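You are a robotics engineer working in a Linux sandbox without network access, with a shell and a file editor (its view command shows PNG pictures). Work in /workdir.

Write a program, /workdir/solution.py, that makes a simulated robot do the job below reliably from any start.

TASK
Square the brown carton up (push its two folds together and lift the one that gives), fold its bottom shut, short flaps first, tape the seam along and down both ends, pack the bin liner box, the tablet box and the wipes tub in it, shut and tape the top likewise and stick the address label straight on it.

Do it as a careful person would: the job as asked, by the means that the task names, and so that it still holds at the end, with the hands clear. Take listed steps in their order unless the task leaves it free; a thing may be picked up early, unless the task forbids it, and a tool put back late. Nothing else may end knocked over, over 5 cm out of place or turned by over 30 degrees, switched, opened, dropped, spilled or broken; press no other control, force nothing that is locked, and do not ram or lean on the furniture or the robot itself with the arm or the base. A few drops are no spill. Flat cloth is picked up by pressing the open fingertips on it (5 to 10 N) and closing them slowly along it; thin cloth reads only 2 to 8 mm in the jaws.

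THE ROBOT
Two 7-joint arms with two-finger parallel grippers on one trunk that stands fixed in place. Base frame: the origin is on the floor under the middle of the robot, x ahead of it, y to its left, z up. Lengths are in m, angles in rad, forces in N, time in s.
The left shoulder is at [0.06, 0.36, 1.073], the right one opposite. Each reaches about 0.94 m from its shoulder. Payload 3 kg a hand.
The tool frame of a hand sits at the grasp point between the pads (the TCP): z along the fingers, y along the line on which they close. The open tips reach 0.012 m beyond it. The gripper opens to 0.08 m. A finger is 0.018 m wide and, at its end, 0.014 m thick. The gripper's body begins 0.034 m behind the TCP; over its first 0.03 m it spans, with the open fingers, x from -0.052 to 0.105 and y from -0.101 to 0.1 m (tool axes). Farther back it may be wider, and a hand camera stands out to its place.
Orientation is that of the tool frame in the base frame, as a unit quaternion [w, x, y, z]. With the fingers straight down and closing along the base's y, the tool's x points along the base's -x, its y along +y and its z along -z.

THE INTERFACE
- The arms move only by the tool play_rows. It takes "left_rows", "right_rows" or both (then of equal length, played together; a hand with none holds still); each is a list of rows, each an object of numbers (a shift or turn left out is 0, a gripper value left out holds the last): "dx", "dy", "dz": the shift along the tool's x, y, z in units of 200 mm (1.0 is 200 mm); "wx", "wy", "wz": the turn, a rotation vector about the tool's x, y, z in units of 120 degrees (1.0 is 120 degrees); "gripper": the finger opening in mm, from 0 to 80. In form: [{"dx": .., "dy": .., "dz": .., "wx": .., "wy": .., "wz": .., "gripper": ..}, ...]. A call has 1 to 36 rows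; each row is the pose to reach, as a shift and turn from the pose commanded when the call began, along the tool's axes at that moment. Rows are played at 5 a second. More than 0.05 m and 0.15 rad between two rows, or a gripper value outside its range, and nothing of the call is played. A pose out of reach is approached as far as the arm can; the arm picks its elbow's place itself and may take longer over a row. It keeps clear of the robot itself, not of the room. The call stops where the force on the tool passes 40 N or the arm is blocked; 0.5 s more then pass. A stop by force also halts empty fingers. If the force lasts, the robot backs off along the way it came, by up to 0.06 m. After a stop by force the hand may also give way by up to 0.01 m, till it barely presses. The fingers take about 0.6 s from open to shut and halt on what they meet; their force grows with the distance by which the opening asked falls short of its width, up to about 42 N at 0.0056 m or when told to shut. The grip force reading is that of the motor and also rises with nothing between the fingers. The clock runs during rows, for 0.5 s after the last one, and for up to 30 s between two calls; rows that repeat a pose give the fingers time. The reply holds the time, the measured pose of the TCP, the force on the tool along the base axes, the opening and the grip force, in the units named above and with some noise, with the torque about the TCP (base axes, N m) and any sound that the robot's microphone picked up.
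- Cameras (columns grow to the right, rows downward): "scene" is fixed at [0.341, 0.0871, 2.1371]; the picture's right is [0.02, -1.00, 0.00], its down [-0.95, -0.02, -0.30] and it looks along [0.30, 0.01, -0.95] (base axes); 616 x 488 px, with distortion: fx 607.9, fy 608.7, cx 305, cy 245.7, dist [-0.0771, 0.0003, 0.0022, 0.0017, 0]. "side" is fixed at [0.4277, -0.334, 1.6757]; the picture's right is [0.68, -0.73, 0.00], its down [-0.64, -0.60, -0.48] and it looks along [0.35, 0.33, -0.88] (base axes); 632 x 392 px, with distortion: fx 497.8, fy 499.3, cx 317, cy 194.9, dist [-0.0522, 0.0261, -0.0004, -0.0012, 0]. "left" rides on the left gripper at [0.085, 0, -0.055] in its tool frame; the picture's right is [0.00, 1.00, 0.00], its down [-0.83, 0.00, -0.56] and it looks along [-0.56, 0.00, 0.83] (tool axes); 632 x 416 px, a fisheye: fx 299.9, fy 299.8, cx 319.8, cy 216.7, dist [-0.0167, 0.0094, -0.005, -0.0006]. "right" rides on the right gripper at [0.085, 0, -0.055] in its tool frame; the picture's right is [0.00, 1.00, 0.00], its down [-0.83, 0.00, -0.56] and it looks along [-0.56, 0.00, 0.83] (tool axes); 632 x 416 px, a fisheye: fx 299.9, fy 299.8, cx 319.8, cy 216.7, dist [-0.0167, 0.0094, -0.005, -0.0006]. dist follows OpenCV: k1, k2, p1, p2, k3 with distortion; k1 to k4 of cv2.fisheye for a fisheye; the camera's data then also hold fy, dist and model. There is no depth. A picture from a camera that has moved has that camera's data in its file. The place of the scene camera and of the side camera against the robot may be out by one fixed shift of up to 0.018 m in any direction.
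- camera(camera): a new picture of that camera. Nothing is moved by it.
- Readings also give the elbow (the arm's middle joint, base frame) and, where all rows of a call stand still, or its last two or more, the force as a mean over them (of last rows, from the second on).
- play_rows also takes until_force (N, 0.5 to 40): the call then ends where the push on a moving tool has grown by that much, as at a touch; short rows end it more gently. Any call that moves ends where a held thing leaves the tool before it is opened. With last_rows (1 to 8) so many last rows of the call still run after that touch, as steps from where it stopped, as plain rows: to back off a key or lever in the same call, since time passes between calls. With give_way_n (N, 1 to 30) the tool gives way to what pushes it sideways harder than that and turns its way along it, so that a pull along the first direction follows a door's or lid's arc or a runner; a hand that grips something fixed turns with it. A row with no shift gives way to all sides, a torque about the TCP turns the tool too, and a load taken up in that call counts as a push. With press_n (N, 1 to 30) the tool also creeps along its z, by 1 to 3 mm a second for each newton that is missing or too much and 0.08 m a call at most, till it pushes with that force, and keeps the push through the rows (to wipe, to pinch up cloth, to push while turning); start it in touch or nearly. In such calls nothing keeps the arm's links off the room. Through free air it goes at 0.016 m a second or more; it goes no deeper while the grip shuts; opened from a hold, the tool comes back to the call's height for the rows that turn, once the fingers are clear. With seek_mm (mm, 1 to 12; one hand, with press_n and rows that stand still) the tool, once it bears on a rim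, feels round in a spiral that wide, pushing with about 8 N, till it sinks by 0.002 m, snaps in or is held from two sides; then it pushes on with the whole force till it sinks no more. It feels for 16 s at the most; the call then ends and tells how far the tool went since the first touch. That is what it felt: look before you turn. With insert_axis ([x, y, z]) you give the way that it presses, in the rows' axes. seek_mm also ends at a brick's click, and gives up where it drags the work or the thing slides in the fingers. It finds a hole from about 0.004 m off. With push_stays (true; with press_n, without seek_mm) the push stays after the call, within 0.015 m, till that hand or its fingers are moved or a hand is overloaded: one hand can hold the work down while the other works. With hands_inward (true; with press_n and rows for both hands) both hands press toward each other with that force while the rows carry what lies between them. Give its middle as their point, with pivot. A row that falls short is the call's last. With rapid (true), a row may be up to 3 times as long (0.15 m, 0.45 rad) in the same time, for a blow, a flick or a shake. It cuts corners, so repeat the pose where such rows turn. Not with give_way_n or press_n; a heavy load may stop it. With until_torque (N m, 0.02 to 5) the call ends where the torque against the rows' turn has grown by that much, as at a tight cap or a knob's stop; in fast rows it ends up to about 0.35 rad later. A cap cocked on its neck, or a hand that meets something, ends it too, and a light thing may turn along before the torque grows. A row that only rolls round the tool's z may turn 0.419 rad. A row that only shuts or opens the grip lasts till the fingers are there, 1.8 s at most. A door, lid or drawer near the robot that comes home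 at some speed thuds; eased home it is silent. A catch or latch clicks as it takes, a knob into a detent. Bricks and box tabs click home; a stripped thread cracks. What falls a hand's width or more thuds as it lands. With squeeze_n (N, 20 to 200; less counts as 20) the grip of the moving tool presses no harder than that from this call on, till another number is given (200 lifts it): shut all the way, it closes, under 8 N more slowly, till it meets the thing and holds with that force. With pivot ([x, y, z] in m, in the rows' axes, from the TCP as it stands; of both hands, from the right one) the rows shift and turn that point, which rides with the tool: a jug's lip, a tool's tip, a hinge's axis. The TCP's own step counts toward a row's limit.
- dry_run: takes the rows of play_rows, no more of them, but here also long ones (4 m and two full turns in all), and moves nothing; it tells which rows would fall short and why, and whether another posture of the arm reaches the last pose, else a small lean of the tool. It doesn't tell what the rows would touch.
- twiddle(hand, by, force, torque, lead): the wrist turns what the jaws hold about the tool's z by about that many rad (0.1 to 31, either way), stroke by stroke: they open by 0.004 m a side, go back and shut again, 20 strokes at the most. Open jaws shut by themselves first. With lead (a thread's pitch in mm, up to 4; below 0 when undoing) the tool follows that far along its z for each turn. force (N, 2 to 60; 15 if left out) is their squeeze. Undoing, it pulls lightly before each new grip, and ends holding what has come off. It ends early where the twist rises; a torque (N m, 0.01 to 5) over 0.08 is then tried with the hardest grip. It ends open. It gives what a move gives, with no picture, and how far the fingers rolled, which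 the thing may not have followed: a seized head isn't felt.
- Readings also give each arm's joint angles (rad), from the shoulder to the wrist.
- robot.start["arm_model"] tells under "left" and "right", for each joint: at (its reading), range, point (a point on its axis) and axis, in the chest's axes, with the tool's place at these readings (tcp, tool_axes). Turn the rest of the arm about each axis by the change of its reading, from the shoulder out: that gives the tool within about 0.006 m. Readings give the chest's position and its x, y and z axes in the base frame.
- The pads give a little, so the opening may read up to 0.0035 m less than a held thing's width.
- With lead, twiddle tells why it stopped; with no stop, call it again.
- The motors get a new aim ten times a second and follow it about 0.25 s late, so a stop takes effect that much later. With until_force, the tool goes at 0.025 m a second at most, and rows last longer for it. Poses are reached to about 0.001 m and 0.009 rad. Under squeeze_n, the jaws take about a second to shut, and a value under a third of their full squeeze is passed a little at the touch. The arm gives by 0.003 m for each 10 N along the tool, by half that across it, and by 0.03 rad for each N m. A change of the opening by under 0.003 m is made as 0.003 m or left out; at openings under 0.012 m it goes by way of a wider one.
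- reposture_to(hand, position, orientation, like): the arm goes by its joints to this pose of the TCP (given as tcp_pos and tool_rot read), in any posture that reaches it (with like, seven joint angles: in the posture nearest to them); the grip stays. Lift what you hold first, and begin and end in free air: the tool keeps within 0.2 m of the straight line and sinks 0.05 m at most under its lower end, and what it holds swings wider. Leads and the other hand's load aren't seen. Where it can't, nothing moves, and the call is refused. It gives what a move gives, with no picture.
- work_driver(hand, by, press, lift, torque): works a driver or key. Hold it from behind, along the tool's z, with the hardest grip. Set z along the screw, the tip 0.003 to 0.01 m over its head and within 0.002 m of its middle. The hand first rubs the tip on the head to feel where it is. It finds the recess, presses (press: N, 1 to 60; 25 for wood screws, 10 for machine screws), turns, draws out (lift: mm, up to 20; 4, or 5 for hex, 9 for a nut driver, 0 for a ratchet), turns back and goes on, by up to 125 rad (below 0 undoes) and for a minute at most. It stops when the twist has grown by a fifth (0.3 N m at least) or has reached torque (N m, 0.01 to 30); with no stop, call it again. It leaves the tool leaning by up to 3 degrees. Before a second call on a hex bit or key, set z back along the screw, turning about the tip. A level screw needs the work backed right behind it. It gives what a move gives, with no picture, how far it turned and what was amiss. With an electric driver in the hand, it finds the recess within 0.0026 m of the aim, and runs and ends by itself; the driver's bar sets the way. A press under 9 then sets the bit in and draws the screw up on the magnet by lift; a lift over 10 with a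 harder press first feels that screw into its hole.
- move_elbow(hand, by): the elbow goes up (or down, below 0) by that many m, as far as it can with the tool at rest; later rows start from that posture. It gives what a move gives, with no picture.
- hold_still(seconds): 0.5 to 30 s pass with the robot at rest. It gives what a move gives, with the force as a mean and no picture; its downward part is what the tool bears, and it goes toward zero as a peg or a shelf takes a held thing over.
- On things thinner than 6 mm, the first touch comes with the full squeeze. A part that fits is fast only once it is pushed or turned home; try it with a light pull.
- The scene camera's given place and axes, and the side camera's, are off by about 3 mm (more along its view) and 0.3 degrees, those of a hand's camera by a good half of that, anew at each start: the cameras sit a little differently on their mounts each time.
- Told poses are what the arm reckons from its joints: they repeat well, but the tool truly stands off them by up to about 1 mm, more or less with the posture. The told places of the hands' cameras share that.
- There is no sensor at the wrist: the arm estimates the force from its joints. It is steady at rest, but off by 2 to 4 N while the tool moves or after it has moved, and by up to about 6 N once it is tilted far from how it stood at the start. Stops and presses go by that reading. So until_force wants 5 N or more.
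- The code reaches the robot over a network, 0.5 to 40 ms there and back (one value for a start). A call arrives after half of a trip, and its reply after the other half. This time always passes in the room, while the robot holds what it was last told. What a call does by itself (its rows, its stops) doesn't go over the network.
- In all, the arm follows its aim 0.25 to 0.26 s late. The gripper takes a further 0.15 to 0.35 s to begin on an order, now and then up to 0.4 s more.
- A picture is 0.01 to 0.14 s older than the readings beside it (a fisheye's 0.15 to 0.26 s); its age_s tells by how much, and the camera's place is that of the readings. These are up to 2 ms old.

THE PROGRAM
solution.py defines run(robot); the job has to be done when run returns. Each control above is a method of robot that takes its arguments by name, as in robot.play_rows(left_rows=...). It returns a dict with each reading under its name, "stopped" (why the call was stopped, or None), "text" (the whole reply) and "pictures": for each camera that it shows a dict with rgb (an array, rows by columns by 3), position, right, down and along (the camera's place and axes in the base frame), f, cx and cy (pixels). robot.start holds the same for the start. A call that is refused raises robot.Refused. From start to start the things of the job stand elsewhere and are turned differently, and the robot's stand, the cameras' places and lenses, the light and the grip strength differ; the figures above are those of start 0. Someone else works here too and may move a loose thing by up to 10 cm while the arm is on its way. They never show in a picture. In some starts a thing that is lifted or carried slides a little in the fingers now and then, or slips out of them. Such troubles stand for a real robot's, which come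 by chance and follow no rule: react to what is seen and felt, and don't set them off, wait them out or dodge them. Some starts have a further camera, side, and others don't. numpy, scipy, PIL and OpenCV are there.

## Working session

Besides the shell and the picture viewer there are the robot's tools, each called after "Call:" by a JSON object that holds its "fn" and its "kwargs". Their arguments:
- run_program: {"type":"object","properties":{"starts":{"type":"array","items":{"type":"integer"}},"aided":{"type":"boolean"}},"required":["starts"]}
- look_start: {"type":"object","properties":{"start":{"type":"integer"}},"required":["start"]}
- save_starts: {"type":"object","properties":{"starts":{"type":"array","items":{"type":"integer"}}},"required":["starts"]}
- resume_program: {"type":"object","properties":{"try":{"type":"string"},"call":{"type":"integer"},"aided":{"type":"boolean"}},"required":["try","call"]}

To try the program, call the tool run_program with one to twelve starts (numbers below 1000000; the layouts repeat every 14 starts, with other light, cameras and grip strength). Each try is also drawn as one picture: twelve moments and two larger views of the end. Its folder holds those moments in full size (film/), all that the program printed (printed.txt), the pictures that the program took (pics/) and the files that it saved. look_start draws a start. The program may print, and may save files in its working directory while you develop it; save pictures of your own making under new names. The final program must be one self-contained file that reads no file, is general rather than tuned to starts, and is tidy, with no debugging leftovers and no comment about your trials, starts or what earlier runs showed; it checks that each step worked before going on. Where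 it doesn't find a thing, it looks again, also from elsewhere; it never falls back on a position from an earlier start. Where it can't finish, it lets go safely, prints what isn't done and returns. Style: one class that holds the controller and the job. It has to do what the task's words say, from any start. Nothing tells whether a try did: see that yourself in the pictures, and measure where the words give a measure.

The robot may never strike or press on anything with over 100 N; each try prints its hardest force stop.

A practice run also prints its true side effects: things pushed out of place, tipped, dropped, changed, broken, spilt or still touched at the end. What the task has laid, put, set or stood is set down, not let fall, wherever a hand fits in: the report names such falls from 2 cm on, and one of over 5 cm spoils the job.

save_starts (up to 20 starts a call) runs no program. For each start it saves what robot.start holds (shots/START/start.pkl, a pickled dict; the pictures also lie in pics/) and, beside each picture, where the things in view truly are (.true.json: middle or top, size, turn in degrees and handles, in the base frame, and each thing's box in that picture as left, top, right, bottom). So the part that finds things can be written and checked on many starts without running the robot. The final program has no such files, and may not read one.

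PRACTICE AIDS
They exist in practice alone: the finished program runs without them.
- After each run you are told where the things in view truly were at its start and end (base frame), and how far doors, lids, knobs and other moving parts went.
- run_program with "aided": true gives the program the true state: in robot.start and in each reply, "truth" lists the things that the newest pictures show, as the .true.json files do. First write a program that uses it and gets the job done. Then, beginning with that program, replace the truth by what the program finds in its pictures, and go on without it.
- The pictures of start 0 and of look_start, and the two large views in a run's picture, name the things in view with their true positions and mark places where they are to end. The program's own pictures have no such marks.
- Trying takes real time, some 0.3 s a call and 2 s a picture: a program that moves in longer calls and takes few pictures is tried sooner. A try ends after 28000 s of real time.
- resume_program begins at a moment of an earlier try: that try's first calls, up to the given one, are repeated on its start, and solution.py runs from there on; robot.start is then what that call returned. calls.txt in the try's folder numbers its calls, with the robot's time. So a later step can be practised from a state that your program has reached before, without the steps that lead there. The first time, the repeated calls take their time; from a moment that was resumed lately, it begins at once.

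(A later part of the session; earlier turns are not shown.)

```bash
cd /workdir/dev; cat p/d_square.py p/e_flaps.py
```

```text
    # Squaring and turning the carton

    def clear_bench(self):
        """Choose where to work, clear of the tape gun, and move the goods that are in the way there."""
        across = -Y * np.sign(sin(-self.carton[2]))
        middle = spot((BENCH_X, 0))
        fold = middle - across * (LENGTH + WIDTH) / 2
        poses = [backstop_pose(fold - across * 0.008, across, 2), backstop_pose(fold + across * 0.065, across, 58, 0.0238),
                 hook_pose(fold + across * 0.008, across, 2), hook_pose(fold + across * 0.08, across, 20),
                 *clasp_poses(middle + UP * 0.052, Y, HALF_WIDTH + 0.025, -35, 46).values()]
        swept = np.vstack([hand_points(pose, 0.08) for pose in poses]
                          + [middle + lattice((-HALF_TUBE, HALF_TUBE), (-0.185, 0.185), (0, 0))])

        def lack(name, y):
            return max(0.012 - room(swept + Y * y, footprints(name, self.places[name])), 0)

        def cost(y):
            return 1000 * lack(GUN, y) + sum(lack(name, y) > 0 for name in PACKING) + 25 * abs(y + 0.06)

        self.bench = min(np.arange(-0.11, 0.001, 0.005), key=cost)
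        for name in (TUB, TABLET, LINER):
            if lack(name, self.bench) > 0:
                self.move_aside(name)

    def drag_to_bench(self):
        """Slide the flat carton under the fingertips of one hand till it lies straight at the bench."""
        for attempt in tries("the flat carton can't be slid into place", 6):
            self.find_tube(2)
            offset, twist = spot((BENCH_X - 0.005, self.bench)) - spot(self.carton), wrap(90 - self.carton[2], 180)
            if np.linalg.norm(offset) < 0.006 + 0.001 * attempt and abs(twist) < 2 + 0.5 * attempt:
                return
            twist += np.clip(twist, -2, 2) * (np.linalg.norm(offset) < 0.02)
            hand, other = (LEFT, RIGHT) if self.carton[1] + offset[1] / 2 > -0.02 else (RIGHT, LEFT)
            axes = turn(UP, -twist) @ DOWN
            lever = turn(UP, -twist) @ (-0.03, 0.05 * SIDE[hand], 0)
            start = spot(self.carton, TABLE + 0.034) + lever
            self.travel({hand: (start, axes), other: shifted(self.aim[other], Y * SIDE[other] * 0.12)})
            self.nudge(hand, -UP * 0.02, step=0.003, until_force=6)
            start = spot(start, self.aim[hand][0][2])
            way = [(start + offset * t + turn(UP, twist * t) @ lever - lever, turn(UP, twist * t) @ axes) for t in (0.35, 0.7, 1.07)]
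            self.play({hand: way}, step=0.012, swing=4, press_n=5)
            self.nudge(hand, UP * 0.06)

    def lift_fold(self, back, hook, fold, across, start):
        """Push the two folds together, raise the one that gives and carry the carton a little way with it."""
        def both(stop_at, hook_at, angle):
            climb = np.interp(angle, (24, 60), (0, 0.004)) * (UP + across * cos(angle) / sin(angle))
            return {back: backstop_pose(fold + across * stop_at + climb, across, np.interp(angle, (24, 72), (2, 46))),
                    hook: hook_pose(fold + across * hook_at, across, angle)}

        self.travel({hand: shifted(pose, UP * 0.02) for hand, pose in both(-0.008, 0.008, start).items()}, {back: 0.04, hook: 0.08})
        self.play_both([both(-0.008, 0.008, start)], step=0.01)
        rest, closed, wanted = self.force(hook) - self.force(back), 0.0, np.interp(start, (6, 18, 30), (28, 6, 1))
        for _ in tries("the folds can't be pushed together", 8):
            self.play_both([both(closed, -closed, start)] * 2)
            push = (self.force(hook) - self.force(back) - rest) @ across / 2
            if push > wanted:
                break
            closed += np.clip((wanted + 3 - push) * 0.0005, 0.001, 0.008)

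        def stroke(angle, shift):
            inward = closed + 0.0005 * (min(np.interp(angle, (6, 18, 30), (push, 9, 2)), push) - push)
            return both(shift + inward, shift - inward, angle)

        carry = (spot((0, self.bench)) - spot((0, fold[1]))) @ across - 0.105
        self.play_both([stroke(angle, carry * np.interp(angle, (34, 64), (0, 1))) for angle in np.r_[3, 4.5, 6:74:2] if angle > start])
        self.play_both([stroke(angle, carry) for angle in range(70, 22, -4)] + [both(carry - 0.006, carry + 0.002, 20)])
        return fold + across * carry

    def push_over(self, back, hook, fold, across, start):
        """Bend the walls well past square and hold them there, so that they spring back to square."""
        def both(angle):
            reach = min(((height - CARD) * cos(angle) - CARD) / sin(angle) + behind for height, behind in ((0.0085, 0.0095), (0.0238, 0)))
            return {back: backstop_pose(fold + across * (0.001 + reach), across, 58, 0.0238),
                    hook: hook_pose(fold, across, angle, np.interp(angle, (20, 60, 86, 100, 120), (0, 0.001, 0.009, 0.008, 0.001)))}

        self.settle({back: [backstop_pose(fold - across * 0.015, across, 2), backstop_pose(fold - across * 0.012, across, 58, 0.0238)]},
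                    step=0.01, swing=7)
        self.play_both([both(start)], step=0.008)
        self.play_both([both(angle) for angle in np.arange(start, 87, 3)])
        self.play({back: [shifted(self.aim[back], UP * up - across * out) for up, out in ((0.005, 0.02), (0.16, 0.04))]}, step=0.035)
        self.play({hook: [both(angle)[hook] for angle in np.linspace(90, 134, 12)]})
        self.wait(25)
        self.play({hook: [hook_pose(fold, across, angle) for angle in np.linspace(130, 100, 10)]
                   + [hook_pose(fold + across * 0.01 * i, across, 100, -0.003 * i) for i in range(1, 8)]})

    def square(self):
        for _ in tries("the carton doesn't stay square", 4):
            self.find_tube(90, 2, 20, 45, 70)
            if abs(self.carton[3] - 90) < 8:
                return
            if self.carton[3] < 6:
                self.drag_to_bench()
            across, angle = heading(self.carton[2]), self.carton[3]
            back, hook = (LEFT, RIGHT) if across[1] < 0 else (RIGHT, LEFT)
            fold = spot(self.carton) - across * (LENGTH + WIDTH * cos(angle)) / 2
            if angle < 30:
                fold, angle = self.lift_fold(back, hook, fold, across, angle), 20
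            else:
                self.travel({back: backstop_pose(fold - across * 0.015, across, 2),
                             hook: hook_pose(fold + across * 0.012, across, angle)}, {back: 0.04, hook: 0.08})
            self.push_over(back, hook, fold, across, min(angle, 84))
            self.carton[:2], self.top = (fold + across * LENGTH / 2)[:2], TABLE + WIDTH + 2 * CARD

    def roll(self, yaw, half_span, lean, half, grip, way, goal):
        """Take the carton between both hands and roll it a quarter turn onto the goal.

        It rolls away from the robot if way is 1, towards it if way is -1, and only slides if way is 0.
        The hands face each other along yaw. half holds half the carton's depth and height before the roll,
        grip where the hands take it: ahead of its middle and above the table.
        """
        def clasp(share, gap, rise=0.0, pitch=None):
            axis, angle = heading(yaw + (90 - yaw) * share), way * 90 * share
            height = TABLE + rise * abs(way) + half @ (abs(sin(angle)), cos(angle))
            middle = spot(self.carton[:2] + (goal - self.carton[:2]) * share, height)
            middle += turn(axis, angle) @ (np.cross(axis, UP) * grip[0] + UP * (grip[1] - half[1]))
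            return clasp_poses(middle, axis, half_span + gap, 10 + angle - 45 * way if pitch is None else pitch, lean)

        half, goal = np.array(half), np.array(goal)
        if self.aim[LEFT][0][2] > self.top + 0.1:
            self.travel(clasp(0, 0.025), {LEFT: 0.05, RIGHT: 0.05}, over=self.top + 0.12)
        else:
            self.settle({hand: [clasp(0, 0.025, pitch=pitch)[hand] for pitch in range(-35, 56, 15)] for hand in SIDE}, step=0.025)
        rest = self.force(LEFT) - self.force(RIGHT)
        self.play_both([clasp(0, -0.005)], step=0.008)
        if (self.force(LEFT) - self.force(RIGHT) - rest) @ heading(yaw) / 2 < 4:
            raise RuntimeError("the carton isn't between the hands")
        self.play_both([clasp(0, -0.005, 0.01)] + [clasp(share, -0.005, 0.02) for share in np.linspace(0, 1, 17)])
        self.play_both([clasp(1, -0.005, 0.001)], step=0.006)
        self.play_both([clasp(1, 0.025)], step=0.008)
        self.carton[:2] = goal

    def slide_to_bench(self):
        """Bring the shut carton back to the bench if it has wandered off."""
        goal = (BENCH_X, self.bench)
        for _ in tries("the carton can't be slid into place"):
            self.find_standing((52, 90), (90,))
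            if np.linalg.norm(self.carton[:2] - goal) < 0.022 and abs(self.carton[2]) < 6:
                return
            self.roll(self.carton[2] + 90, HALF_WIDTH, 46, (0, 0), (0, self.top - TABLE - 0.04), 0, goal)
            self.carton[2] = 0

    def swing_to_bench(self):
        """Carry the open carton by a long flap till it stands at the bench with its seam pointing ahead."""
        def pinch(place, rise):
            return spot(place, self.top + 0.066 + rise) - heading(place[2] + 90) * (WIDTH + CARD) / 2, turn(UP, place[2]) @ DOWN

        goal = np.array([BENCH_X, self.bench, 0])
        for _ in tries("the carton can't be set straight", 4):
            self.find_standing((0,), (0,))
            start = np.r_[self.carton[:2], wrap(self.carton[2] + 45, 180) - 45]
            if np.linalg.norm((start - goal)[:2]) < 0.012 and abs(start[2]) < 4:
                self.carton[2] = start[2]
                return
            self.travel({RIGHT: pinch(start, 0.05), LEFT: shifted(self.aim[LEFT], Y * 0.15)}, {RIGHT: 0.04})
            self.play({RIGHT: [pinch(start, 0)]}, step=0.02)
            if self.jaws(RIGHT, 0) > 0.0005:
                self.play({RIGHT: [pinch(start + (goal - start) * share, 0.02) for share in np.linspace(0, 1, 16)]}, step=0.01)
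                self.play({RIGHT: [pinch(goal, 0)]}, step=0.005)
                self.carton[:3] = goal
            self.jaws(RIGHT, 0.03)

    def stand_bottom_up(self):
        self.find_tube(90)
        way = -np.sign(sin(self.carton[2]))
        self.roll(wrap(self.carton[2] - 90, 180) + 90, HALF_LENGTH, 42, (HALF_TUBE, HALF_WIDTH), (0, 0.11), way, (BENCH_X - 0.012, self.bench))
        self.carton, self.top = np.r_[self.carton[:2], -90, 0], TABLE + WALL + FLAP - 0.0005

    def stand_upright(self):
        self.find_standing((90,), (90,))
        half, goal = (self.top - TABLE + CARD / 2) / 2, (BENCH_X, self.bench)
        self.roll(self.carton[2] + 90, HALF_WIDTH, 46, (HALF_LENGTH, half), (0, 0.125), -1, goal)
        self.roll(90, HALF_WIDTH, 46, (half, HALF_LENGTH), (-0.021, HALF_LENGTH), -1, goal)
        self.carton, self.top = np.r_[goal, 0, -self.carton[3]], TABLE + WALL + 0.0015

    # The flaps

    @property
    def left(self):
        return heading(self.carton[2] + 90)

    @property
    def near(self):
        return -heading(self.carton[2])

    def on(self, left, near, up):
        """A point counted from the middle of the standing carton's rim."""
        return spot(self.carton, self.top + up) + self.left * left + self.near * near

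    def on_long_flap(self, side, angle, radius, face, axes, gap=0.0):
        """The pose that touches the outer (face 1) or inner (face -1) face of a long flap folded in by this angle."""
        out = self.left * side
        normal = face * (out * cos(angle) + UP * sin(angle))
        point = self.on(side * (WIDTH + CARD) / 2, 0, 0) + (UP * cos(angle) - out * sin(angle)) * radius
        return touching(point + normal * (CARD / 2 + gap), normal, axes)

    def spread_long_flaps(self):
        """Bend both long flaps outward, out of the way of the short ones and of the goods, and take out any shear."""
        def both(angle, slide, gap=0.0):
            return {hand: shifted(self.on_long_flap(side, angle, 0.051, -1, leaning(self.left * side, 8), gap), self.near * side * slide)
                    for hand, side in SIDE.items()}

        for _ in tries("the long flaps don't stay open", 4):
            self.find_standing((0, -42), (0,), front=True)
            if max(self.carton[4:6]) < -28:
                return
            start, slide = min(max(self.carton[4:6]), 2), -0.09 * sin(self.carton[3]) * (self.top > TABLE + WIDTH)
            self.travel(both(start, 0, 0.012), {LEFT: 0, RIGHT: 0})
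            self.play_both([both(angle, 0) for angle in np.linspace(start, -77, 12)] + [both(-77, slide * t) for t in (0.3, 0.6, 1)])
            self.wait(8)
            self.play_both([both(angle, slide) for angle in np.linspace(-68, -28, 4)])

    def crease_pose(self, end, angle, rise=0.0):
        """The shut fingertips bear on the free edge of the near (end 1) or far (end -1) short flap.

        They stand askew to the edge, so that it can't slip in between them.
        """
        lean, sunk = (np.interp(angle, (25, 60), limits) for limits in ((26, 16), (0.008, 0.005)))
        height = FLAP * cos(angle) + CARD / 2 * sin(angle) + 0.014 * np.tan(np.radians(max(angle - 90, 0))) - sunk
        edge = self.on(-0.012, end * ((LENGTH + CARD) / 2 - FLAP * sin(angle)), height + rise)
        return held_at(edge, leaning(heading(-104), lean, -1), (-0.009, 0, 0.012))

    def fold_short_flaps(self):
        for _ in tries("the short flaps don't stay down", 6):
            self.find_standing((-42,), (62, 0))
            if min(self.carton[6:8]) > 40:
                return
            end, start = (-1, self.carton[6]) if self.carton[6] <= 40 else (1, self.carton[7])
            self.travel({RIGHT: self.crease_pose(end, start, 0.01), LEFT: shifted(self.aim[LEFT], self.left * 0.1)},
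                        {RIGHT: 0}, over=self.top + FLAP + 0.05)
            self.play({RIGHT: [self.crease_pose(end, angle) for angle in np.r_[start, start, np.linspace(start, 108, 22)]]})
            self.wait(8)
            self.play({RIGHT: [self.crease_pose(end, angle) for angle in np.linspace(100, 50, 5)]})

    def push_pose(self, hand, angle, gap=0.0):
        if hand == LEFT:
            axes = leaning(self.left, np.interp(angle, (-30, 60, 90), (75, 70, 52)))
            return self.on_long_flap(1, angle, np.interp(angle, (-15, 40), (0.071, 0.055)), 1, axes, gap)
        return self.on_long_flap(-1, angle, 0.058, 1, leaning(-self.left, np.interp(angle, (-40, 20), (60, 42)), -1), gap)

    def fold_long_flaps(self):
        """Hold both short flaps flat with the right hand, fold the left long flap on them, then the right one."""
        def hold(height):
            return held_at(self.on(-0.02, 0, height), leaning(-self.left, 28, -1), (-0.009, 0, 0.012))

        def push(hand, first, last, count):
            self.play({hand: [self.push_pose(hand, angle) for angle in np.linspace(first, last, count)]})

        def outside(hand):
            return shifted(self.push_pose(hand, -40, 0.02), self.left * SIDE[hand] * 0.035)

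        self.find_standing((-42, 52), (62,))
        self.travel({LEFT: outside(LEFT), RIGHT: hold(0.045)}, {LEFT: 0, RIGHT: 0.08})
        self.play({LEFT: [self.push_pose(LEFT, -40, 0.012)], RIGHT: [hold(-0.011)]}, step=0.008)
        push(LEFT, -40, 70, 25)
        position, axes = shifted(self.aim[RIGHT], UP * 0.02)
        self.play({RIGHT: [(position, axes), (position - axes[:, 2] * 0.09, axes)]}, step=0.035)
        push(LEFT, 75, 94, 5)
        self.travel({RIGHT: outside(RIGHT)}, {RIGHT: 0}, over=self.top + FLAP + 0.04)
        self.play({RIGHT: [self.push_pose(RIGHT, -40, 0.012)]}, step=0.02)
        push(RIGHT, -40, 92, 20)
        self.wait(8)
        self.play({hand: [self.push_pose(hand, angle) for angle in np.linspace(86, 40, 6)] for hand in SIDE})
        self.play({hand: [shifted(self.aim[hand], UP * 0.07 + self.left * side * 0.08)] for hand, side in SIDE.items()})
        self.find_standing((52, -30), (90,))
        if min(self.carton[4:6]) < 35:
            raise RuntimeError("the long flaps don't stay down")
```

```bash
cd /workdir/dev; cat p/f_tape.py p/g_label.py p/z_run.py
```

```text
    # The tape

    def holding_gun(self, origin, axes):
        """The pose of the right hand that has the gun there."""
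        return origin + axes @ (self.hold[0], 0, self.hold[1]), axes @ turn(Y, self.hold[2]) @ DOWN

    def gun_pose(self, rise):
        return self.holding_gun(spot(self.places[GUN], 0.779 + rise), turn(UP, self.places[GUN][2]))

    def swing_poses(self):
        """From the gun lying flat to the gun hanging head down beside the carton, all close over the table."""
        return [self.gun_pose(0.03)] + [(np.array([0.74, -0.38, 0.78 + 0.189 * sin(dive) + 0.029 * cos(dive)]),
                                         turn(UP, -90) @ turn(Y, dive + self.hold[2]) @ DOWN) for dive in range(0, 91, 15)]

    def roller_pose(self, near, up, lean=0.0):
        """The pose that has the gun's roller there, with the handle leaning towards the robot."""
        axes = turn(self.left, -lean) @ np.column_stack([-UP, -self.near, -self.left])
        return self.holding_gun(self.on(0, near, up) - axes @ ROLLER, axes)

    def check_hold(self):
        """See how the hanging gun has drooped in the jaws. If it seems to have slid too, feel for the table with it."""
        picture = self.picture(RIGHT)
        picture["free"][300:] = False
        picture["free"][350:412, 290:350] = True
        guesses = [np.r_[self.hold + change, 0, 0] for change in ((0, 0, 0), (0, 0, -10), (-0.04, 0, -5))]
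        hold, score = match([picture], [filled(paint(picture, "red"), 2000)], lambda hold, _: handle_shape(hold, self.pose(RIGHT)),
                            guesses, np.array([0.01, 0.003, 6, 0.003, 1]))
        if score < 0.75:
            raise RuntimeError("the tape gun has twisted in the jaws")
        self.hold = np.r_[GUN_HOLD[0], hold[1:3]]
        if abs(hold[0] - GUN_HOLD[0]) > 0.004:
            hanging = self.swing_poses()[-1]
            self.play({RIGHT: [hanging, shifted(hanging, -UP * 0.045)]}, step=0.005, until_force=7)
            self.hold[0] = ROLLER[0] + 0.012 + TABLE - self.aim[RIGHT][0][2]
            self.nudge(RIGHT, UP * 0.03)

    def find_gun(self):
        """The origin and axes of the gun, however it lies."""
        pictures = []
        for x, y, twist in ((0.6, -0.44, 0), (0.72, -0.5, 60), (0.76, -0.27, 90), (0.66, -0.12, 0)):
            pictures += self.pictures_from({RIGHT: (np.array([x, y, 1.1]), turn(UP, twist) @ leaning(-X, 5))})
        place, score = match_gun(pictures)
        if score < 0.4:
            raise RuntimeError("the tape gun isn't found")
        return gun_frame(place)

    def gun_merit(self, gun, pose, opening):
        """How well the right hand can take the fallen gun in this pose; below zero if it can't."""
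        reach, lean = stretch(RIGHT, shifted(pose, -pose[1][:, 2] * 0.03)), np.degrees(np.arccos(-pose[1][2, 2]))
        if reach > 0.717 or lean > 70:
            return -1.0
        points = hand_points(pose, opening)
        local = (points[:len(BODY)] - gun[0]) @ gun[1]
        local[:, 2] = np.abs(local[:, 2])
        space = min(room(points, [(spot(self.carton), self.carton[2], HALF_LENGTH, HALF_WIDTH, self.top + 0.05 - TABLE)]),
                    room(local, [(X * 0.005, 0, 0.065, 0.011, 0.013), (ROLL, 0, 0.045, 0.045, 0.027)]), points[:, 2].min() - TABLE, 0.01)
        beyond = np.minimum(points[:, 0] - 0.87 - 0.34 * (points[:, 2] - TABLE), points[:, 1] + 0.27).max()
        return space / (1 + lean / 30 + 60 * max(reach - 0.69, 0) + 100 * max(beyond, 0))

    def recover_gun(self):
        """Bring a gun that has slipped out of the hand back to lie flat at its place."""
        for _ in tries("the tape gun can't be put back", 8):
            if self.gun_home is None:
                return
            origin, axes = gun = self.find_gun()
            grips = [((origin + axes @ grip[0], axes @ grip[1]), *rest) for grip, *rest in gun_grips(self.gun_home)]
            pose, opening, _, goal = max(grips, key=lambda grip: self.gun_merit(gun, *grip[:2]) / (1 + grip[2]))
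            if self.gun_merit(gun, pose, opening) < 0:
                raise RuntimeError("the tape gun lies where it can't be taken")
            self.travel({RIGHT: shifted(pose, -pose[1][:, 2] * 0.06)}, {RIGHT: opening})
            if self.play({RIGHT: [pose]}, step=0.01, until_force=9) or self.jaws(RIGHT, 0) < 0.018:
                self.jaws(RIGHT, opening)
                self.nudge(RIGHT, -pose[1][:, 2] * 0.07, step=0.02)
                continue
            self.nudge(RIGHT, UP * 0.03, step=0.006)
            beside = pose[0][1] < self.carton[1] - 0.17
            self.travel({RIGHT: shifted(goal, UP * 0.06)}, over=pose[0][2] + 0.06 if beside else self.top + 0.17)
            self.play({RIGHT: [shifted(goal, -UP * 0.02)]}, step=0.005, until_force=8)
            self.jaws(RIGHT, opening)
            self.nudge(RIGHT, -goal[1][:, 2] * 0.09, step=0.01)
            if axes[:, 2] @ pose[1][:, 2] < -0.5:
                self.places[GUN], self.gun_home = self.gun_home, None

    def take_gun(self):
        self.gun_home = self.places[GUN]
        for _ in tries("the tape gun can't be picked up", 4):
            place, self.hold = self.places[GUN], GUN_HOLD
            picture, = self.pictures_from({RIGHT: self.gun_pose(0.14)})
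            if not self.spot_thing(GUN, picture):
                self.survey(RIGHT, [GUN])
            elif np.linalg.norm((self.places[GUN] - place)[:3] * (1, 1, 0.001)) < 0.02:
                self.settle({RIGHT: [self.gun_pose(0.06)]}, {RIGHT: 0.036}, step=0.03)
                blocked = self.play({RIGHT: [self.gun_pose(0)]}, step=0.01, until_force=9)
                if not blocked and abs(self.jaws(RIGHT, 0) - 0.022) < 0.003:
                    self.gun_home, self.put_down = self.places[GUN], self.put_gun_back
                    self.settle({RIGHT: [self.gun_pose(0.005), self.gun_pose(0.015), *self.swing_poses()]})
                    return
                self.jaws(RIGHT, 0.036)

    def put_gun_back(self):
        position, axes = self.aim[RIGHT]
        offset = position - self.on(0, 0, 0)
        clear = position + unit(offset) * 0.025
        self.play({RIGHT: [(clear, axes), (clear - self.left * max(offset @ self.left + 0.14, 0), axes), *self.swing_poses()[::-1]]})
        self.play({RIGHT: [self.gun_pose(-0.01)]}, step=0.005, until_force=9)
        self.release(RIGHT, 0.036)
        self.gun_home = None
        self.nudge(RIGHT, UP * 0.1)

    def run_roller(self, stages):
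        self.play({RIGHT: [self.roller_pose(*stage) for stage in stages]})
        return self.heard()

    def heard(self):
        return self.state["text"].partition("heard:")[2].partition("\n")[0]

    def hold_flaps_shut(self):
        """Press both long flaps down at the near end, one finger on each, and see where the carton then stands."""
        def straddle(height):
            return self.on(0, 0.092, height + 0.012), facing(-UP, self.near)

        self.travel({LEFT: straddle(0.065), RIGHT: shifted(self.side_views(self.top + 0.14)[RIGHT], -Y * 0.06)}, {LEFT: 0.076})
        for angle in (45, 53, 62, 74, 94):
            self.play({LEFT: [straddle(0.06 * cos(angle) + 0.001)]}, {LEFT: WIDTH + CARD - 0.12 * sin(angle)}, step=0.01)
        place, score = self.match_carton([self.picture(hand) for hand in SIDE], lambda place, _: carton_shape(place, self.top),
                                         [np.r_[self.carton[:4], [90] * 4]], (0.01, 0.02, 4, 1, 0.1, 0.1, 0.1, 0.1))
        if score < 0.5:
            raise RuntimeError("the flaps aren't held shut")
        self.carton = place

    def lay_strip(self, tail):
        """Run the gun up the far end, along the seam and down the near end."""
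        self.hold_flaps_shut()
        self.take_gun()
        self.check_hold()
        way = [shifted(self.roller_pose(-0.14, -tail, 8), -self.left * 0.14)]
        wall = [(near, -tail, 8) for near in (-0.136, -0.133, -0.127, -0.121, -0.116)]
        wall += [(-0.113 + 0.013 * t, -tail + (tail - 0.009) * t, 8) for t in np.linspace(0, 1, 9)]
        corner = [(-0.108, -0.008, 8), (-0.116, -0.004, 6), (-0.121, 0.004, 5), (-0.12, 0.016, 3), (-0.111, 0.021, 1),
                  (-0.105, 0.018), (-0.105, 0.011), (-0.105, 0.011)]
        self.play({RIGHT: way + [self.roller_pose(*stage) for stage in wall + corner]})
        stuck, sounds = self.heard().count("rip") > 1, self.heard().partition("rip")[2]
        sounds += self.run_roller([(near, 0.0115) for near in np.linspace(-0.1, -0.065, 8)])
        if self.opening(RIGHT) > 0.0245:
            raise RuntimeError("the tape gun is caught at the far edge")
        anchor = touching(self.on(0.052, 0.02, CARD / 2), UP, leaning(self.left, 45))
        self.nudge(LEFT, UP * 0.03)
        self.settle({LEFT: [shifted(anchor, (self.left + UP) * 0.06), shifted(anchor, UP * 0.01)]}, {LEFT: 0})
        self.play({LEFT: [shifted(anchor, -UP * 0.006)]}, step=0.005)
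        sounds += self.run_roller([(near, 0.012) for near in np.linspace(-0.06, 0.09, 20)])
        sounds += self.run_roller([(0.09 + 0.01 * t, 0.012 - 0.003 * t, 55 * t) for t in np.linspace(0, 1, 14)[1:]])
        corner = [(0.105, 0.01, 55), (0.11, 0.012, 55), (0.117, 0.017, 58), (0.126, 0.015, 64), (0.131, 0.007, 71),
                  (0.132, -0.002, 78), (0.13, -0.007, 84), (0.125, -0.007, 84)]
        sounds += self.run_roller(corner + [(0.12, up, 84) for up in np.linspace(-0.007, -0.025, 5)])
        end = np.clip(10 * (self.opening(RIGHT) - 0.0221), 0, 0.012) - tail
        cut = self.run_roller([(0.12, up, 84) for up in np.linspace(-0.028, end, 5)]
                              + [(0.12, end, lean) for lean in (77, 70, 63, 56, 50, 46, 46, 42, 42, 42)])
        self.strip_whole = stuck and "snap" not in sounds and "snap" in cut
        self.put_gun_back()
        self.nudge(LEFT, self.left * 0.03 + UP * 0.06)

    def taped(self, picture, line):
        """Whether tape lies along these points: there the colour is fuller than on the card beside them."""
        outer, *inner, other = (sample(picture, line + self.left * offset)[1:].prod(0) for offset in (-0.038, -0.011, 0.011, 0.038))
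        return np.mean(np.minimum(*inner) > 1.1 * (outer + other) / 2) > 0.85

    def seam_is_taped(self):
        def wall(end):
            return [self.on(0, end * HALF_LENGTH, up) for up in np.linspace(-0.033, -0.008, 10)]

        self.nudge(LEFT, self.left * 0.15)
        axes = turn(UP, self.carton[2]) @ DOWN
        near, = self.pictures_from({RIGHT: (self.on(-0.03, 0.15, 0.1), axes)})
        far, = self.pictures_from({RIGHT: (self.on(-0.05, -0.125, 0.06), turn(self.left, -20) @ turn(UP, 160) @ axes)})
        self.travel({RIGHT: self.side_views(1.08)[RIGHT]})
        seam = [self.on(0, along, CARD) for along in np.linspace(-0.105, 0.105, 30)]
        return self.taped(near, wall(1)) and self.taped(near, seam) and self.taped(far, wall(-1))

    def tape(self, tail):
        for attempt in tries("the tape doesn't lie along the seam and down both ends", 4):
            if not (self.strip_whole and self.top < TABLE + WIDTH):
                self.recover_gun()
            self.slide_to_bench()
            if (self.strip_whole or attempt > 1) and self.seam_is_taped():
                self.strip_whole = False
                return
            self.lay_strip(tail)

    # The label

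    def take_label(self):
        """Pinch the end that stands out over the feeder and peel the label off.

        A label that was taken before and is no longer on the feeder clings to a finger, and is pinched there.
        """
        for _ in tries("the label isn't found"):
            ahead = heading(self.places[LABEL][2])
            picture, = self.pictures_from({LEFT: (spot(self.places[LABEL], 0.96) - ahead * 0.12, leaning(-ahead, 15))})
            if self.spot_thing(LABEL, picture):
                break
            if self.attempt(lambda: self.survey(LEFT, [LABEL])) and LABEL in self.lifted:
                self.jaws(LEFT, 0)
                return
        ahead = heading(self.places[LABEL][2])
        tips = spot(self.places[LABEL], TABLE + self.places[LABEL][5]) - ahead * 0.044
        self.travel({LEFT: label_pose(tips - ahead * 0.04, ahead, 40)}, {LEFT: 0.03}, over=0.93)
        self.play({LEFT: [label_pose(tips, ahead, 40), label_pose(tips + UP * 0.012, ahead, 40)]}, step=0.008)
        self.jaws(LEFT, 0)
        self.lifted.add(LABEL)
        self.nudge(LEFT, UP * 0.1, step=0.006)

    def stick_label(self):
        """Let the hanging end of the label down on the left flap, lower the rest after it and pin it while letting go."""
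        if self.attempt(self.find_label) is None:
            return
        ahead, end = -self.near, self.on(0.037, -0.052, 0.002)
        pin = touching(self.on(0.016, -0.04, CARD / 2), UP, leaning(turn(UP, 60) @ -self.left, 28))
        aside = shifted(pin, UP * 0.04 - self.left * 0.06)
        self.travel({RIGHT: aside}, {RIGHT: 0})
        self.take_label()
        self.travel({LEFT: label_pose(end - ahead * 0.077 + UP * 0.09, ahead, 30)}, over=self.top + 0.13)
        stages = ((0.077, 0.064, 30), (0.086, 0.05, 38), (0.092, 0.038, 48), (0.094, 0.03, 55))
        self.play({LEFT: [label_pose(end - ahead * back + UP * up, ahead, pitch) for back, up, pitch in stages]}, step=0.004, swing=3)
        self.play({RIGHT: [shifted(pin, UP * 0.015 - self.left * 0.015), *(shifted(pin, UP * rise) for rise in (0.005, 0, -0.004, -0.004))]})
        self.jaws(LEFT, 0.014)
        self.nudge(LEFT, UP * 0.02 - ahead * 0.045, step=0.004)
        self.play({RIGHT: [shifted(pin, UP * 0.015), aside]})
        self.find_label()

    def find_label(self):
        """The place of the label on the carton."""
        def shape(place, _):
            return thing_shape(LABEL, np.r_[place, self.places[LABEL][3:5], self.top + CARD / 2 - TABLE])

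        pictures, masks = self.find_standing((90,), (90,)), []
        lid = [block(self.on(0, 0, CARD / 2), self.near * LENGTH, self.left * WIDTH, UP * 0.001)]
        for picture in pictures:
            pixels = np.argwhere(np.ones_like(picture["free"]))[:, ::-1]
            inside = miss(picture, rays(picture, pixels), lid).reshape(picture["free"].shape) < 0
            masks.append(filled(paint(picture, "pale") & inside, 300))
        guess = np.r_[self.on(0.037, 0, 0)[:2], self.carton[2]]
        place, score = match(pictures, masks, shape, [guess], np.array([0.03, 0.03, 20]))
        if score < 0.6:
            raise RuntimeError("the label isn't on the carton")
        return place

    def press_label(self):
        place = self.find_label()
        along = heading(place[2])
        middle, axes = spot(place, self.top), facing(-UP, -along)
        self.travel({LEFT: (middle + along * 0.045 + UP * 0.04, axes), RIGHT: shifted(self.aim[RIGHT], -Y * 0.15)}, {LEFT: 0.03})
        for ahead in np.linspace(0.045, -0.045, 4):
            self.play({LEFT: [(middle + along * ahead + UP * up, axes) for up in (0.025, 0.016, 0.012, 0.009, 0.009, 0.009)]})
            self.nudge(LEFT, UP * 0.016)
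        if abs(self.find_label()[2] - self.carton[2]) > 6:
            raise RuntimeError("the label is askew")

    # The job

    def steps(self):
        return [("finding the things", self.find_everything),
                ("making room", self.clear_bench),
                ("squaring the carton", self.square),
                ("standing it bottom up", self.stand_bottom_up),
                ("setting it straight", self.swing_to_bench),
                ("opening the long bottom flaps", self.spread_long_flaps),
                ("folding the short bottom flaps", self.fold_short_flaps),
                ("folding the long bottom flaps", self.fold_long_flaps),
                ("taping the bottom", lambda: self.tape(0.055)),
                ("turning the carton upright", self.stand_upright),
                ("setting it straight again", self.swing_to_bench),
                ("opening the long top flaps", self.spread_long_flaps),
                ("packing the goods", self.pack_goods),
                ("folding the short top flaps", self.fold_short_flaps),
                ("folding the long top flaps", self.fold_long_flaps),
                ("taping the top", lambda: self.tape(0.043)),
                ("sticking the label on", self.stick_label),
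                ("pressing the label down straight", self.press_label),
                ("putting the tape gun back", self.recover_gun)]

    def let_go(self):
        """Put down what is still held, open the hands and draw them back."""
        self.aim = {hand: self.pose(hand) for hand in SIDE}
        holder = RIGHT if self.put_down == self.put_gun_back else LEFT
        moves = [self.put_down] if self.put_down and self.opening(holder) > 0.01 else []
        for hand in SIDE:
            moves.append(lambda hand=hand: self.release(hand, self.opening(hand) + 0.016))
        moves.append(lambda: self.play({hand: [shifted(pose, -pose[1][:, 2] * 0.05)] for hand, pose in self.aim.items()}, step=0.01))
        moves.append(lambda: self.travel({hand: (np.array([0.58, 0.33 * side, 1.1]), DOWN) for hand, side in SIDE.items()}, over=1.1))
        for move in moves:
            self.attempt(move)

    def attempt(self, action):
        """Gives what went wrong, or None."""
        try:
            action()
        except (RuntimeError, self.robot.Refused) as trouble:
            return trouble
        return None

    def work(self):
        steps = self.steps()
        for index, (_, step) in enumerate(steps):
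            for _ in range(6):
                trouble = self.attempt(step)
                if trouble is None:
                    break
                self.let_go()
            else:
                print(f"Given up because {trouble}. Not done: " + "; ".join(name for name, _ in steps[index:]))
                return
        print("The carton is packed, taped and labelled.")


def run(robot):
    CartonPacker(robot).work()
```

```bash
cd /workdir/dev; cat hook.py mk.py vt.py fake.py lg.sh; ls
```

```text
# ---------------- dev hook ----------------
import pickle, base64, sys as _sys, traceback
np.set_printoptions(precision=4, suppress=True, linewidth=220)
_log = open('log.txt', 'w', buffering=1)
def L(*a): print(*a, file=_log)
def _f(v, n=0): return '[' + ' '.join(f'{x:.{n}f}' for x in v) + ']'
def _who():
    fr = _sys._getframe(1); names = []
    while fr:
        n = fr.f_code.co_name
        if fr.f_lineno < HOOKLINE and n not in ('play', 'play_both', 'nudge', 'settle', 'work', 'run', '<listcomp>', '<lambda>', '<dictcomp>', 'picture', 'pictures_from') and fr.f_globals is globals(): names.append(f'{n}:{fr.f_lineno}')
        fr = fr.f_back
    return '<'.join(names[:2])
class Spy:
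    def __init__(s, robot):
        s.r = robot; s.start = robot.start; s.Refused = robot.Refused; s.n = CALL0; s.T = {}; s.fresh = {}; s.last = dict(robot.start); s.job = None
    def __getattr__(s, name):
        fn = getattr(s.r, name)
        def call(**kw):
            s.n += 1
            try: r = fn(**kw)
            except s.Refused as e:
                L(s.n, name, _who(), 'REFUSED', e); raise
            t = r.get('truth'); t = (t['things'] if isinstance(t, dict) else t) or []
            if name == 'camera':
                s.T.update({x['name']: x for x in t}); s.fresh.update({x['name']: s.n for x in t})
                pc = dict(r['pictures'][kw['camera']]); rgb = pc.pop('rgb')
                pickle.dump(dict(pic=pc, png=cv2.imencode('.png', rgb)[1], truth=t, mount=s.job.mounts.get(kw['camera']), carton=s.job.carton, top=s.job.top, places=s.job.places), open(f"c{s.n:03d}_{kw['camera']}.pkl", 'wb'))
                L(s.n, 'pic', kw['camera'], _who())
                return r
            s.last.update(r)
            hs = [h for h in SIDE if h + "_rows" in kw or kw.get("hand") == h or (h == LEFT and "lay_strip" in _who() and "rip" in r["text"])] or list(SIDE)
            o = f"{s.n} t{r.get('time', 0):.0f} {_who()} {'' if name == 'play_rows' else name}"
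            for h in hs:
                if h + '_tcp_pos' in r: o += f" |{h[0]} {_f(np.array(r[h + '_tcp_pos']) * 1000)} F{_f(r[h + '_force'], 1)} w{r[h + '_gripper_width'] * 1000:.1f} g{r[h + '_grip_force']:.0f} T{_f(r[h + '_ft_torque'], 2)} q{_f(r[h + '_joint angles'], 1)}"
            L(o)
            for l in r['text'].split('\n'):
                if l and not l.startswith(('left_', 'right_', 'time', 'chest', 'truth', 'left joints', 'right joints', 'stops so far', 'taken')): L('     >>', l[:200])
            return r
        return call
class Dev(CartonPacker):
    def truth_carton(s):
        T = {n: t for n, t in s.robot.T.items() if s.robot.fresh[n] > s.robot.n - 3 and n.startswith('brown')}
        c = T.get('brown carton'); o = ''
        if c: o += f"front {c['centre']} yaw {c['yaw']} tilt {c['tilt']} "
        if 'brown carton inside' in T: o += f"inside {T['brown carton inside']['top']} "
        return o + ' '.join(f"{n.split()[2][0]}{n.split()[3][0].upper()}={t['now']}" for n, t in sorted(T.items(), key=lambda x: x[0].split()[::-1]) if 'now' in t and abs(t['now']) > 1)
    def match_carton(s, *a):
        r = super().match_carton(*a); L('   FIT', None if r[0] is None else (_f(r[0][:2] * 1000, 1), _f(r[0][2:], 1)), f'sc {r[1]:.2f}'); L('   TRUE', s.truth_carton()); return r
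    def calibrate(s, *a):
        r = super().calibrate(*a); L('   CAL', r, s.carton, [_f(m * [1, 1, 1, 1e3, 1e3, 1e3], 2) for m in s.mounts.values()]); return r
    def check_hold(s):
        try: super().check_hold()
        finally: L('   HOLD', _f(s.hold * [1e3, 1e3, 1], 1), f'sc {LASTSCORE[0]:.2f}')
    def taped(s, p, line):
        r = super().taped(p, line); L('   TAPED', r, _f([np.median(sample(p, line + s.left * o)[1:].prod(0)) for o in (-.038, -.011, .011, .038)], 2)); return r
    def is_packed(s, n):
        r = super().is_packed(n); L('   PACKED', n, r); return r
    def find_label(s):
        try: r = super().find_label()
        finally: L(f'   LABEL sc {LASTSCORE[0]:.2f}', s.robot.T.get('address label'))
        L('   LABEL at', _f((spot(r) - spot(s.carton)) @ turn(UP, s.carton[2]) * 1000, 1), f'{r[2] - s.carton[2]:.1f}'); return r
    def slot_shade(s, p, yaw):
        r = super().slot_shade(p, yaw); L(f'   slot {yaw:.0f} {r:.2f}'); return r
    def spot_thing(s, name, picture):
        r = super().spot_thing(name, picture); t = s.robot.T.get('red tape gun' if name == GUN else name); o = f'   SPOT {name} {r} {s.places.get(name)} sc {LASTSCORE[0]:.2f}'
        if t and name in s.places:
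            c = t['handles'][0] if name == GUN else t['centre']; p = s.places[name]
            o += f" err {_f((p[:2] - c[:2]) * 1000, 1)} {wrap(p[2] - t['yaw'] - 90 * (name == LABEL), 180):.1f} z{c[2]} tilt {t['tilt']}"
        L(o); return r
    def find_gun(s):
        try: r = super().find_gun()
        finally: L(f'   GUN sc {LASTSCORE[0]:.2f}', s.robot.T.get('red tape gun'))
        L('   GUN at', _f(r[0] * 1000), 'u', _f(r[1][:, 0], 2), 'v', _f(r[1][:, 1], 2), 'w', _f(r[1][:, 2], 2)); return r
    def steps(s):
        def wrap_step(i, name, fn):
            def go():
                L(f'=== stage {i} {name} after call {s.robot.n}')
                if i not in _saved: _saved.add(i); pickle.dump((s.robot.n, {k: v for k, v in vars(s).items() if k not in ('robot', 'state')}), open(f'stage{i}.pkl', 'wb'))
                try: fn()
                except RuntimeError as e: L('!!! TROUBLE', e); print('trouble in', name, ':', str(e)[:110]); raise
                except BaseException: L(traceback.format_exc()[-900:]); raise
            return go
        return [(n, wrap_step(i, n, f)) for i, (n, f) in enumerate(super().steps())][FIRST:LAST]
_saved = set(); LASTSCORE = [0]; _match = match
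def match(*a, **k):
    r = _match(*a, **k); LASTSCORE[0] = r[1]; return r
def run(robot):
    spy = Spy(robot); job = Dev(spy); spy.job = job
    if STATE: vars(job).update(pickle.loads(base64.b64decode(STATE)))
    job.work()
    if 'experiment' in globals(): experiment(job)
    L('END', spy.n, spy.last['time'])
"""mk.py [last] [run_dir first] | mk.py final"""
import sys,glob,pickle,base64
src=''.join(open(f).read() for f in sorted(glob.glob('/workdir/dev/p/*.py')))
a=sys.argv[1:]
if a[:1]==['final']: open('/workdir/solution.py','w').write(src); sys.exit()
exp=''
if a and a[0].endswith('.py'): exp='\n'+open('/workdir/dev/'+a[0]).read(); a=a[1:]
last=int(a[0]) if a else 99; first=0; state=None; call=0
if len(a)>1:
    first=int(a[2]); call,st=pickle.load(open(f'{a[1]}/stage{first}.pkl','rb')); state=base64.b64encode(pickle.dumps(st)).decode(); print('resume at call',call)
open('/workdir/solution.py','w').write(src+f'\nHOOKLINE={src.count(chr(10))}; FIRST={first}; LAST={last}; CALL0={call}; STATE={state!r}\n'+open('/workdir/dev/hook.py').read()+exp)
import sys,pickle,glob,time,json; sys.path.insert(0,'/workdir/dev')
exec(''.join(open(f).read() for f in sorted(glob.glob('/workdir/dev/p/*.py'))))
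from PIL import Image
np.set_printoptions(precision=4, suppress=True, linewidth=200)
def raw(f):
    d=pickle.load(open(glob.glob(f if f.startswith('/') else f'/workdir/runs/{f}*')[0],'rb'))
    if 'png' in d: d['pic']['rgb']=cv2.imdecode(d['png'],1)
    return d
def ld(f,cal=True):
    d=raw(f); t=d.get('truth') or []; t=t['things'] if isinstance(t,dict) else t
    m=d.get('mount'); pc=remounted(develop(d['pic']),m if cal and m is not None else np.zeros(6)); pc['hand']=LEFT if 'left' in glob.glob(f if f.startswith('/') else f'/workdir/runs/{f}*')[0] else RIGHT; pc['d']=d
    return pc,{x['name']:x for x in t}
def overlay(pc,mask,solids):
    im=pc['rgb'].copy()
    if mask is not None:
        e=cv2.morphologyEx(mask.astype(np.uint8),cv2.MORPH_GRADIENT,np.ones((2,2)))>0; im[e]=(0,255,255)
    if solids is not None:
        g=np.argwhere(np.ones(im.shape[:2]))[:,::-1]; m=miss(pc,rays(pc,g),solids).reshape(im.shape[:2]); im[np.abs(m)<0.5]=(255,0,255)
    im[~pc['free']]//=2
    return im
def sheet(ims,cols=3,f='/workdir/dev/v.png',size=(632,416)):
    ims=[cv2.resize(i,size,interpolation=cv2.INTER_AREA if i.shape[1]>size[0] else cv2.INTER_CUBIC) for i in ims]; ims=ims+[ims[0]*0]*(-len(ims)%cols)
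    Image.fromarray(np.vstack([np.hstack(ims[i:i+cols]) for i in range(0,len(ims),cols)])).save(f)
"""dry logic test: ideal robot, truth-free; finds crashes and unreachable poses"""
exec(open('/workdir/dev/vt.py').read())
import kin
class Fake:
    class Refused(Exception): pass
    def __init__(s):
        s.start=pickle.load(open('/workdir/shots/0/start.pkl','rb')); s.st={k:v for k,v in s.start.items() if k!='pictures'}; s.t=0; s.worst=(0,)
    def play_rows(s,**kw):
        for h in SIDE:
            if h+'_rows' not in kw: continue
            p=np.array(s.st[h+'_tcp_pos']); R=kin.qmat(s.st[h+'_tool_rot']); pp,RR=p,R
            for r in kw[h+'_rows']:
                p1=p+R@[r['dx'],r['dy'],r['dz']]*0.2; R1=R@Rotation.from_rotvec(np.array([r['wx'],r['wy'],r['wz']])*120,degrees=True).as_matrix()
                assert np.linalg.norm(p1-pp)<0.05 and Rotation.from_matrix(RR.T@R1).magnitude()<0.15,(p1-pp,Rotation.from_matrix(RR.T@R1).magnitude())
                pp,RR=p1,R1; s.worst=max(s.worst,(round(stretch(h,(p1,R1)),3),h,tuple(p1.round(3))))
            s.st[h+'_tcp_pos']=p1; s.st[h+'_tool_rot']=kin.mquat(R1); n=len(kw[h+'_rows'])
        s.t+=n*0.2+0.5
        return {**s.st,'stopped':None,'text':''}
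    def hold_still(s,seconds): s.t+=seconds; return {}
class J(CartonPacker):
    k=0
    def picture(s,h): return None
    def spot_thing(s,n,p): return True
    def match_carton(s,*a): return s.carton.astype(float),1
    def force(s,h):
        s.k+=1; return np.array([0,SIDE[h]*s.k*5.,0])*s.sg
    def jaws(s,h,o,**k):
        super().jaws(h,o,**k); import inspect; f=inspect.stack()[1]; return f.frame.f_locals.get('width',0.022)
    def drag_to_bench(s):
        try: super().drag_to_bench()
        except RuntimeError: s.carton=np.array([BENCH_X-0.005,s.bench,np.sign(s.carton[2])*90,2])
def layout(n):
    T={}
    for f in glob.glob(f'/workdir/shots/{n}/pics/*.true.json'):
        for t in json.load(open(f))['things']: T[t['name']]=t
    return T
if __name__=='__main__':
  for n in map(int,sys.argv[1:]):
    T=layout(n); r=Fake(); j=J(r); j.places={k:np.array([*T[k]['centre'][:2],wrap(T[k]['yaw']+90*(k==LABEL),180)]) for k in SIZES}; j.places[GUN]=np.array([0.66,-0.419,10])
    c=T.get('brown carton',dict(centre=[0.7,0.025],yaw=-90)); j.carton=np.r_[(spot(c['centre'])+heading(c['yaw'])*0.075)[:2],c['yaw'],2]; o=f'{n}'; t0=time.time()
    P=j.pick; moved=[]
    def pick(name,grips):
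        g=P(name,grips); moved.append((name[:3],g)); return g
    j.pick=pick
    for name,step in j.steps()[1:]:
        r.worst=(0,); j.sg=1 if 'squar' not in name else 1
        try: step()
        except RuntimeError as e: o+=f'\n  {name}: {e}'
        if r.worst[0]>0.70: o+=f'\n  {name} {r.worst[0]} {r.worst[1]} {[float(v) for v in r.worst[2]]}'
    print(o,f'\n  bench {j.bench:.3f} t {r.t:.0f} cpu {time.time()-t0:.0f}',moved)
#!/bin/bash
# lg.sh run first_stage [last_stage] : compact log
awk -v a="=== stage $2 " -v b="=== stage $((${3:-$2}+1)) " 'index($0,a){p=1} index($0,b){p=0} p' /workdir/runs/$1/log.txt | sed -E 's/ q\[[^]]*\]//g; s/:[0-9]+<[a-z_<>]+:/:/; s/; the commanded pose.*//; s/the force on the tool changed by as much as was asked/touch/' | grep -v "^Trace\|File \"\|try: fn\|~~\|raise \| pic "
a.py
col.py
ctl.py
data
ds.py
e1.py
ed.py
fake.py
gl.sh
hook.py
kin.py
last.sh
lg.sh
lib.py
m.py
m0.png
m1.png
m2.png
mk.py
mk.sh
mont.py
p
t.py
t_hold.py
t_ik.py
t_lab.py
t_pk.py
t_r.py
t_r2.py
t_tab.py
t_tub.py
top.py
u.py
v.png
vt.py
x_drop.py
x_edge.py
x_edge2.py
x_label.py
x_snap.py
x_wall.py
```

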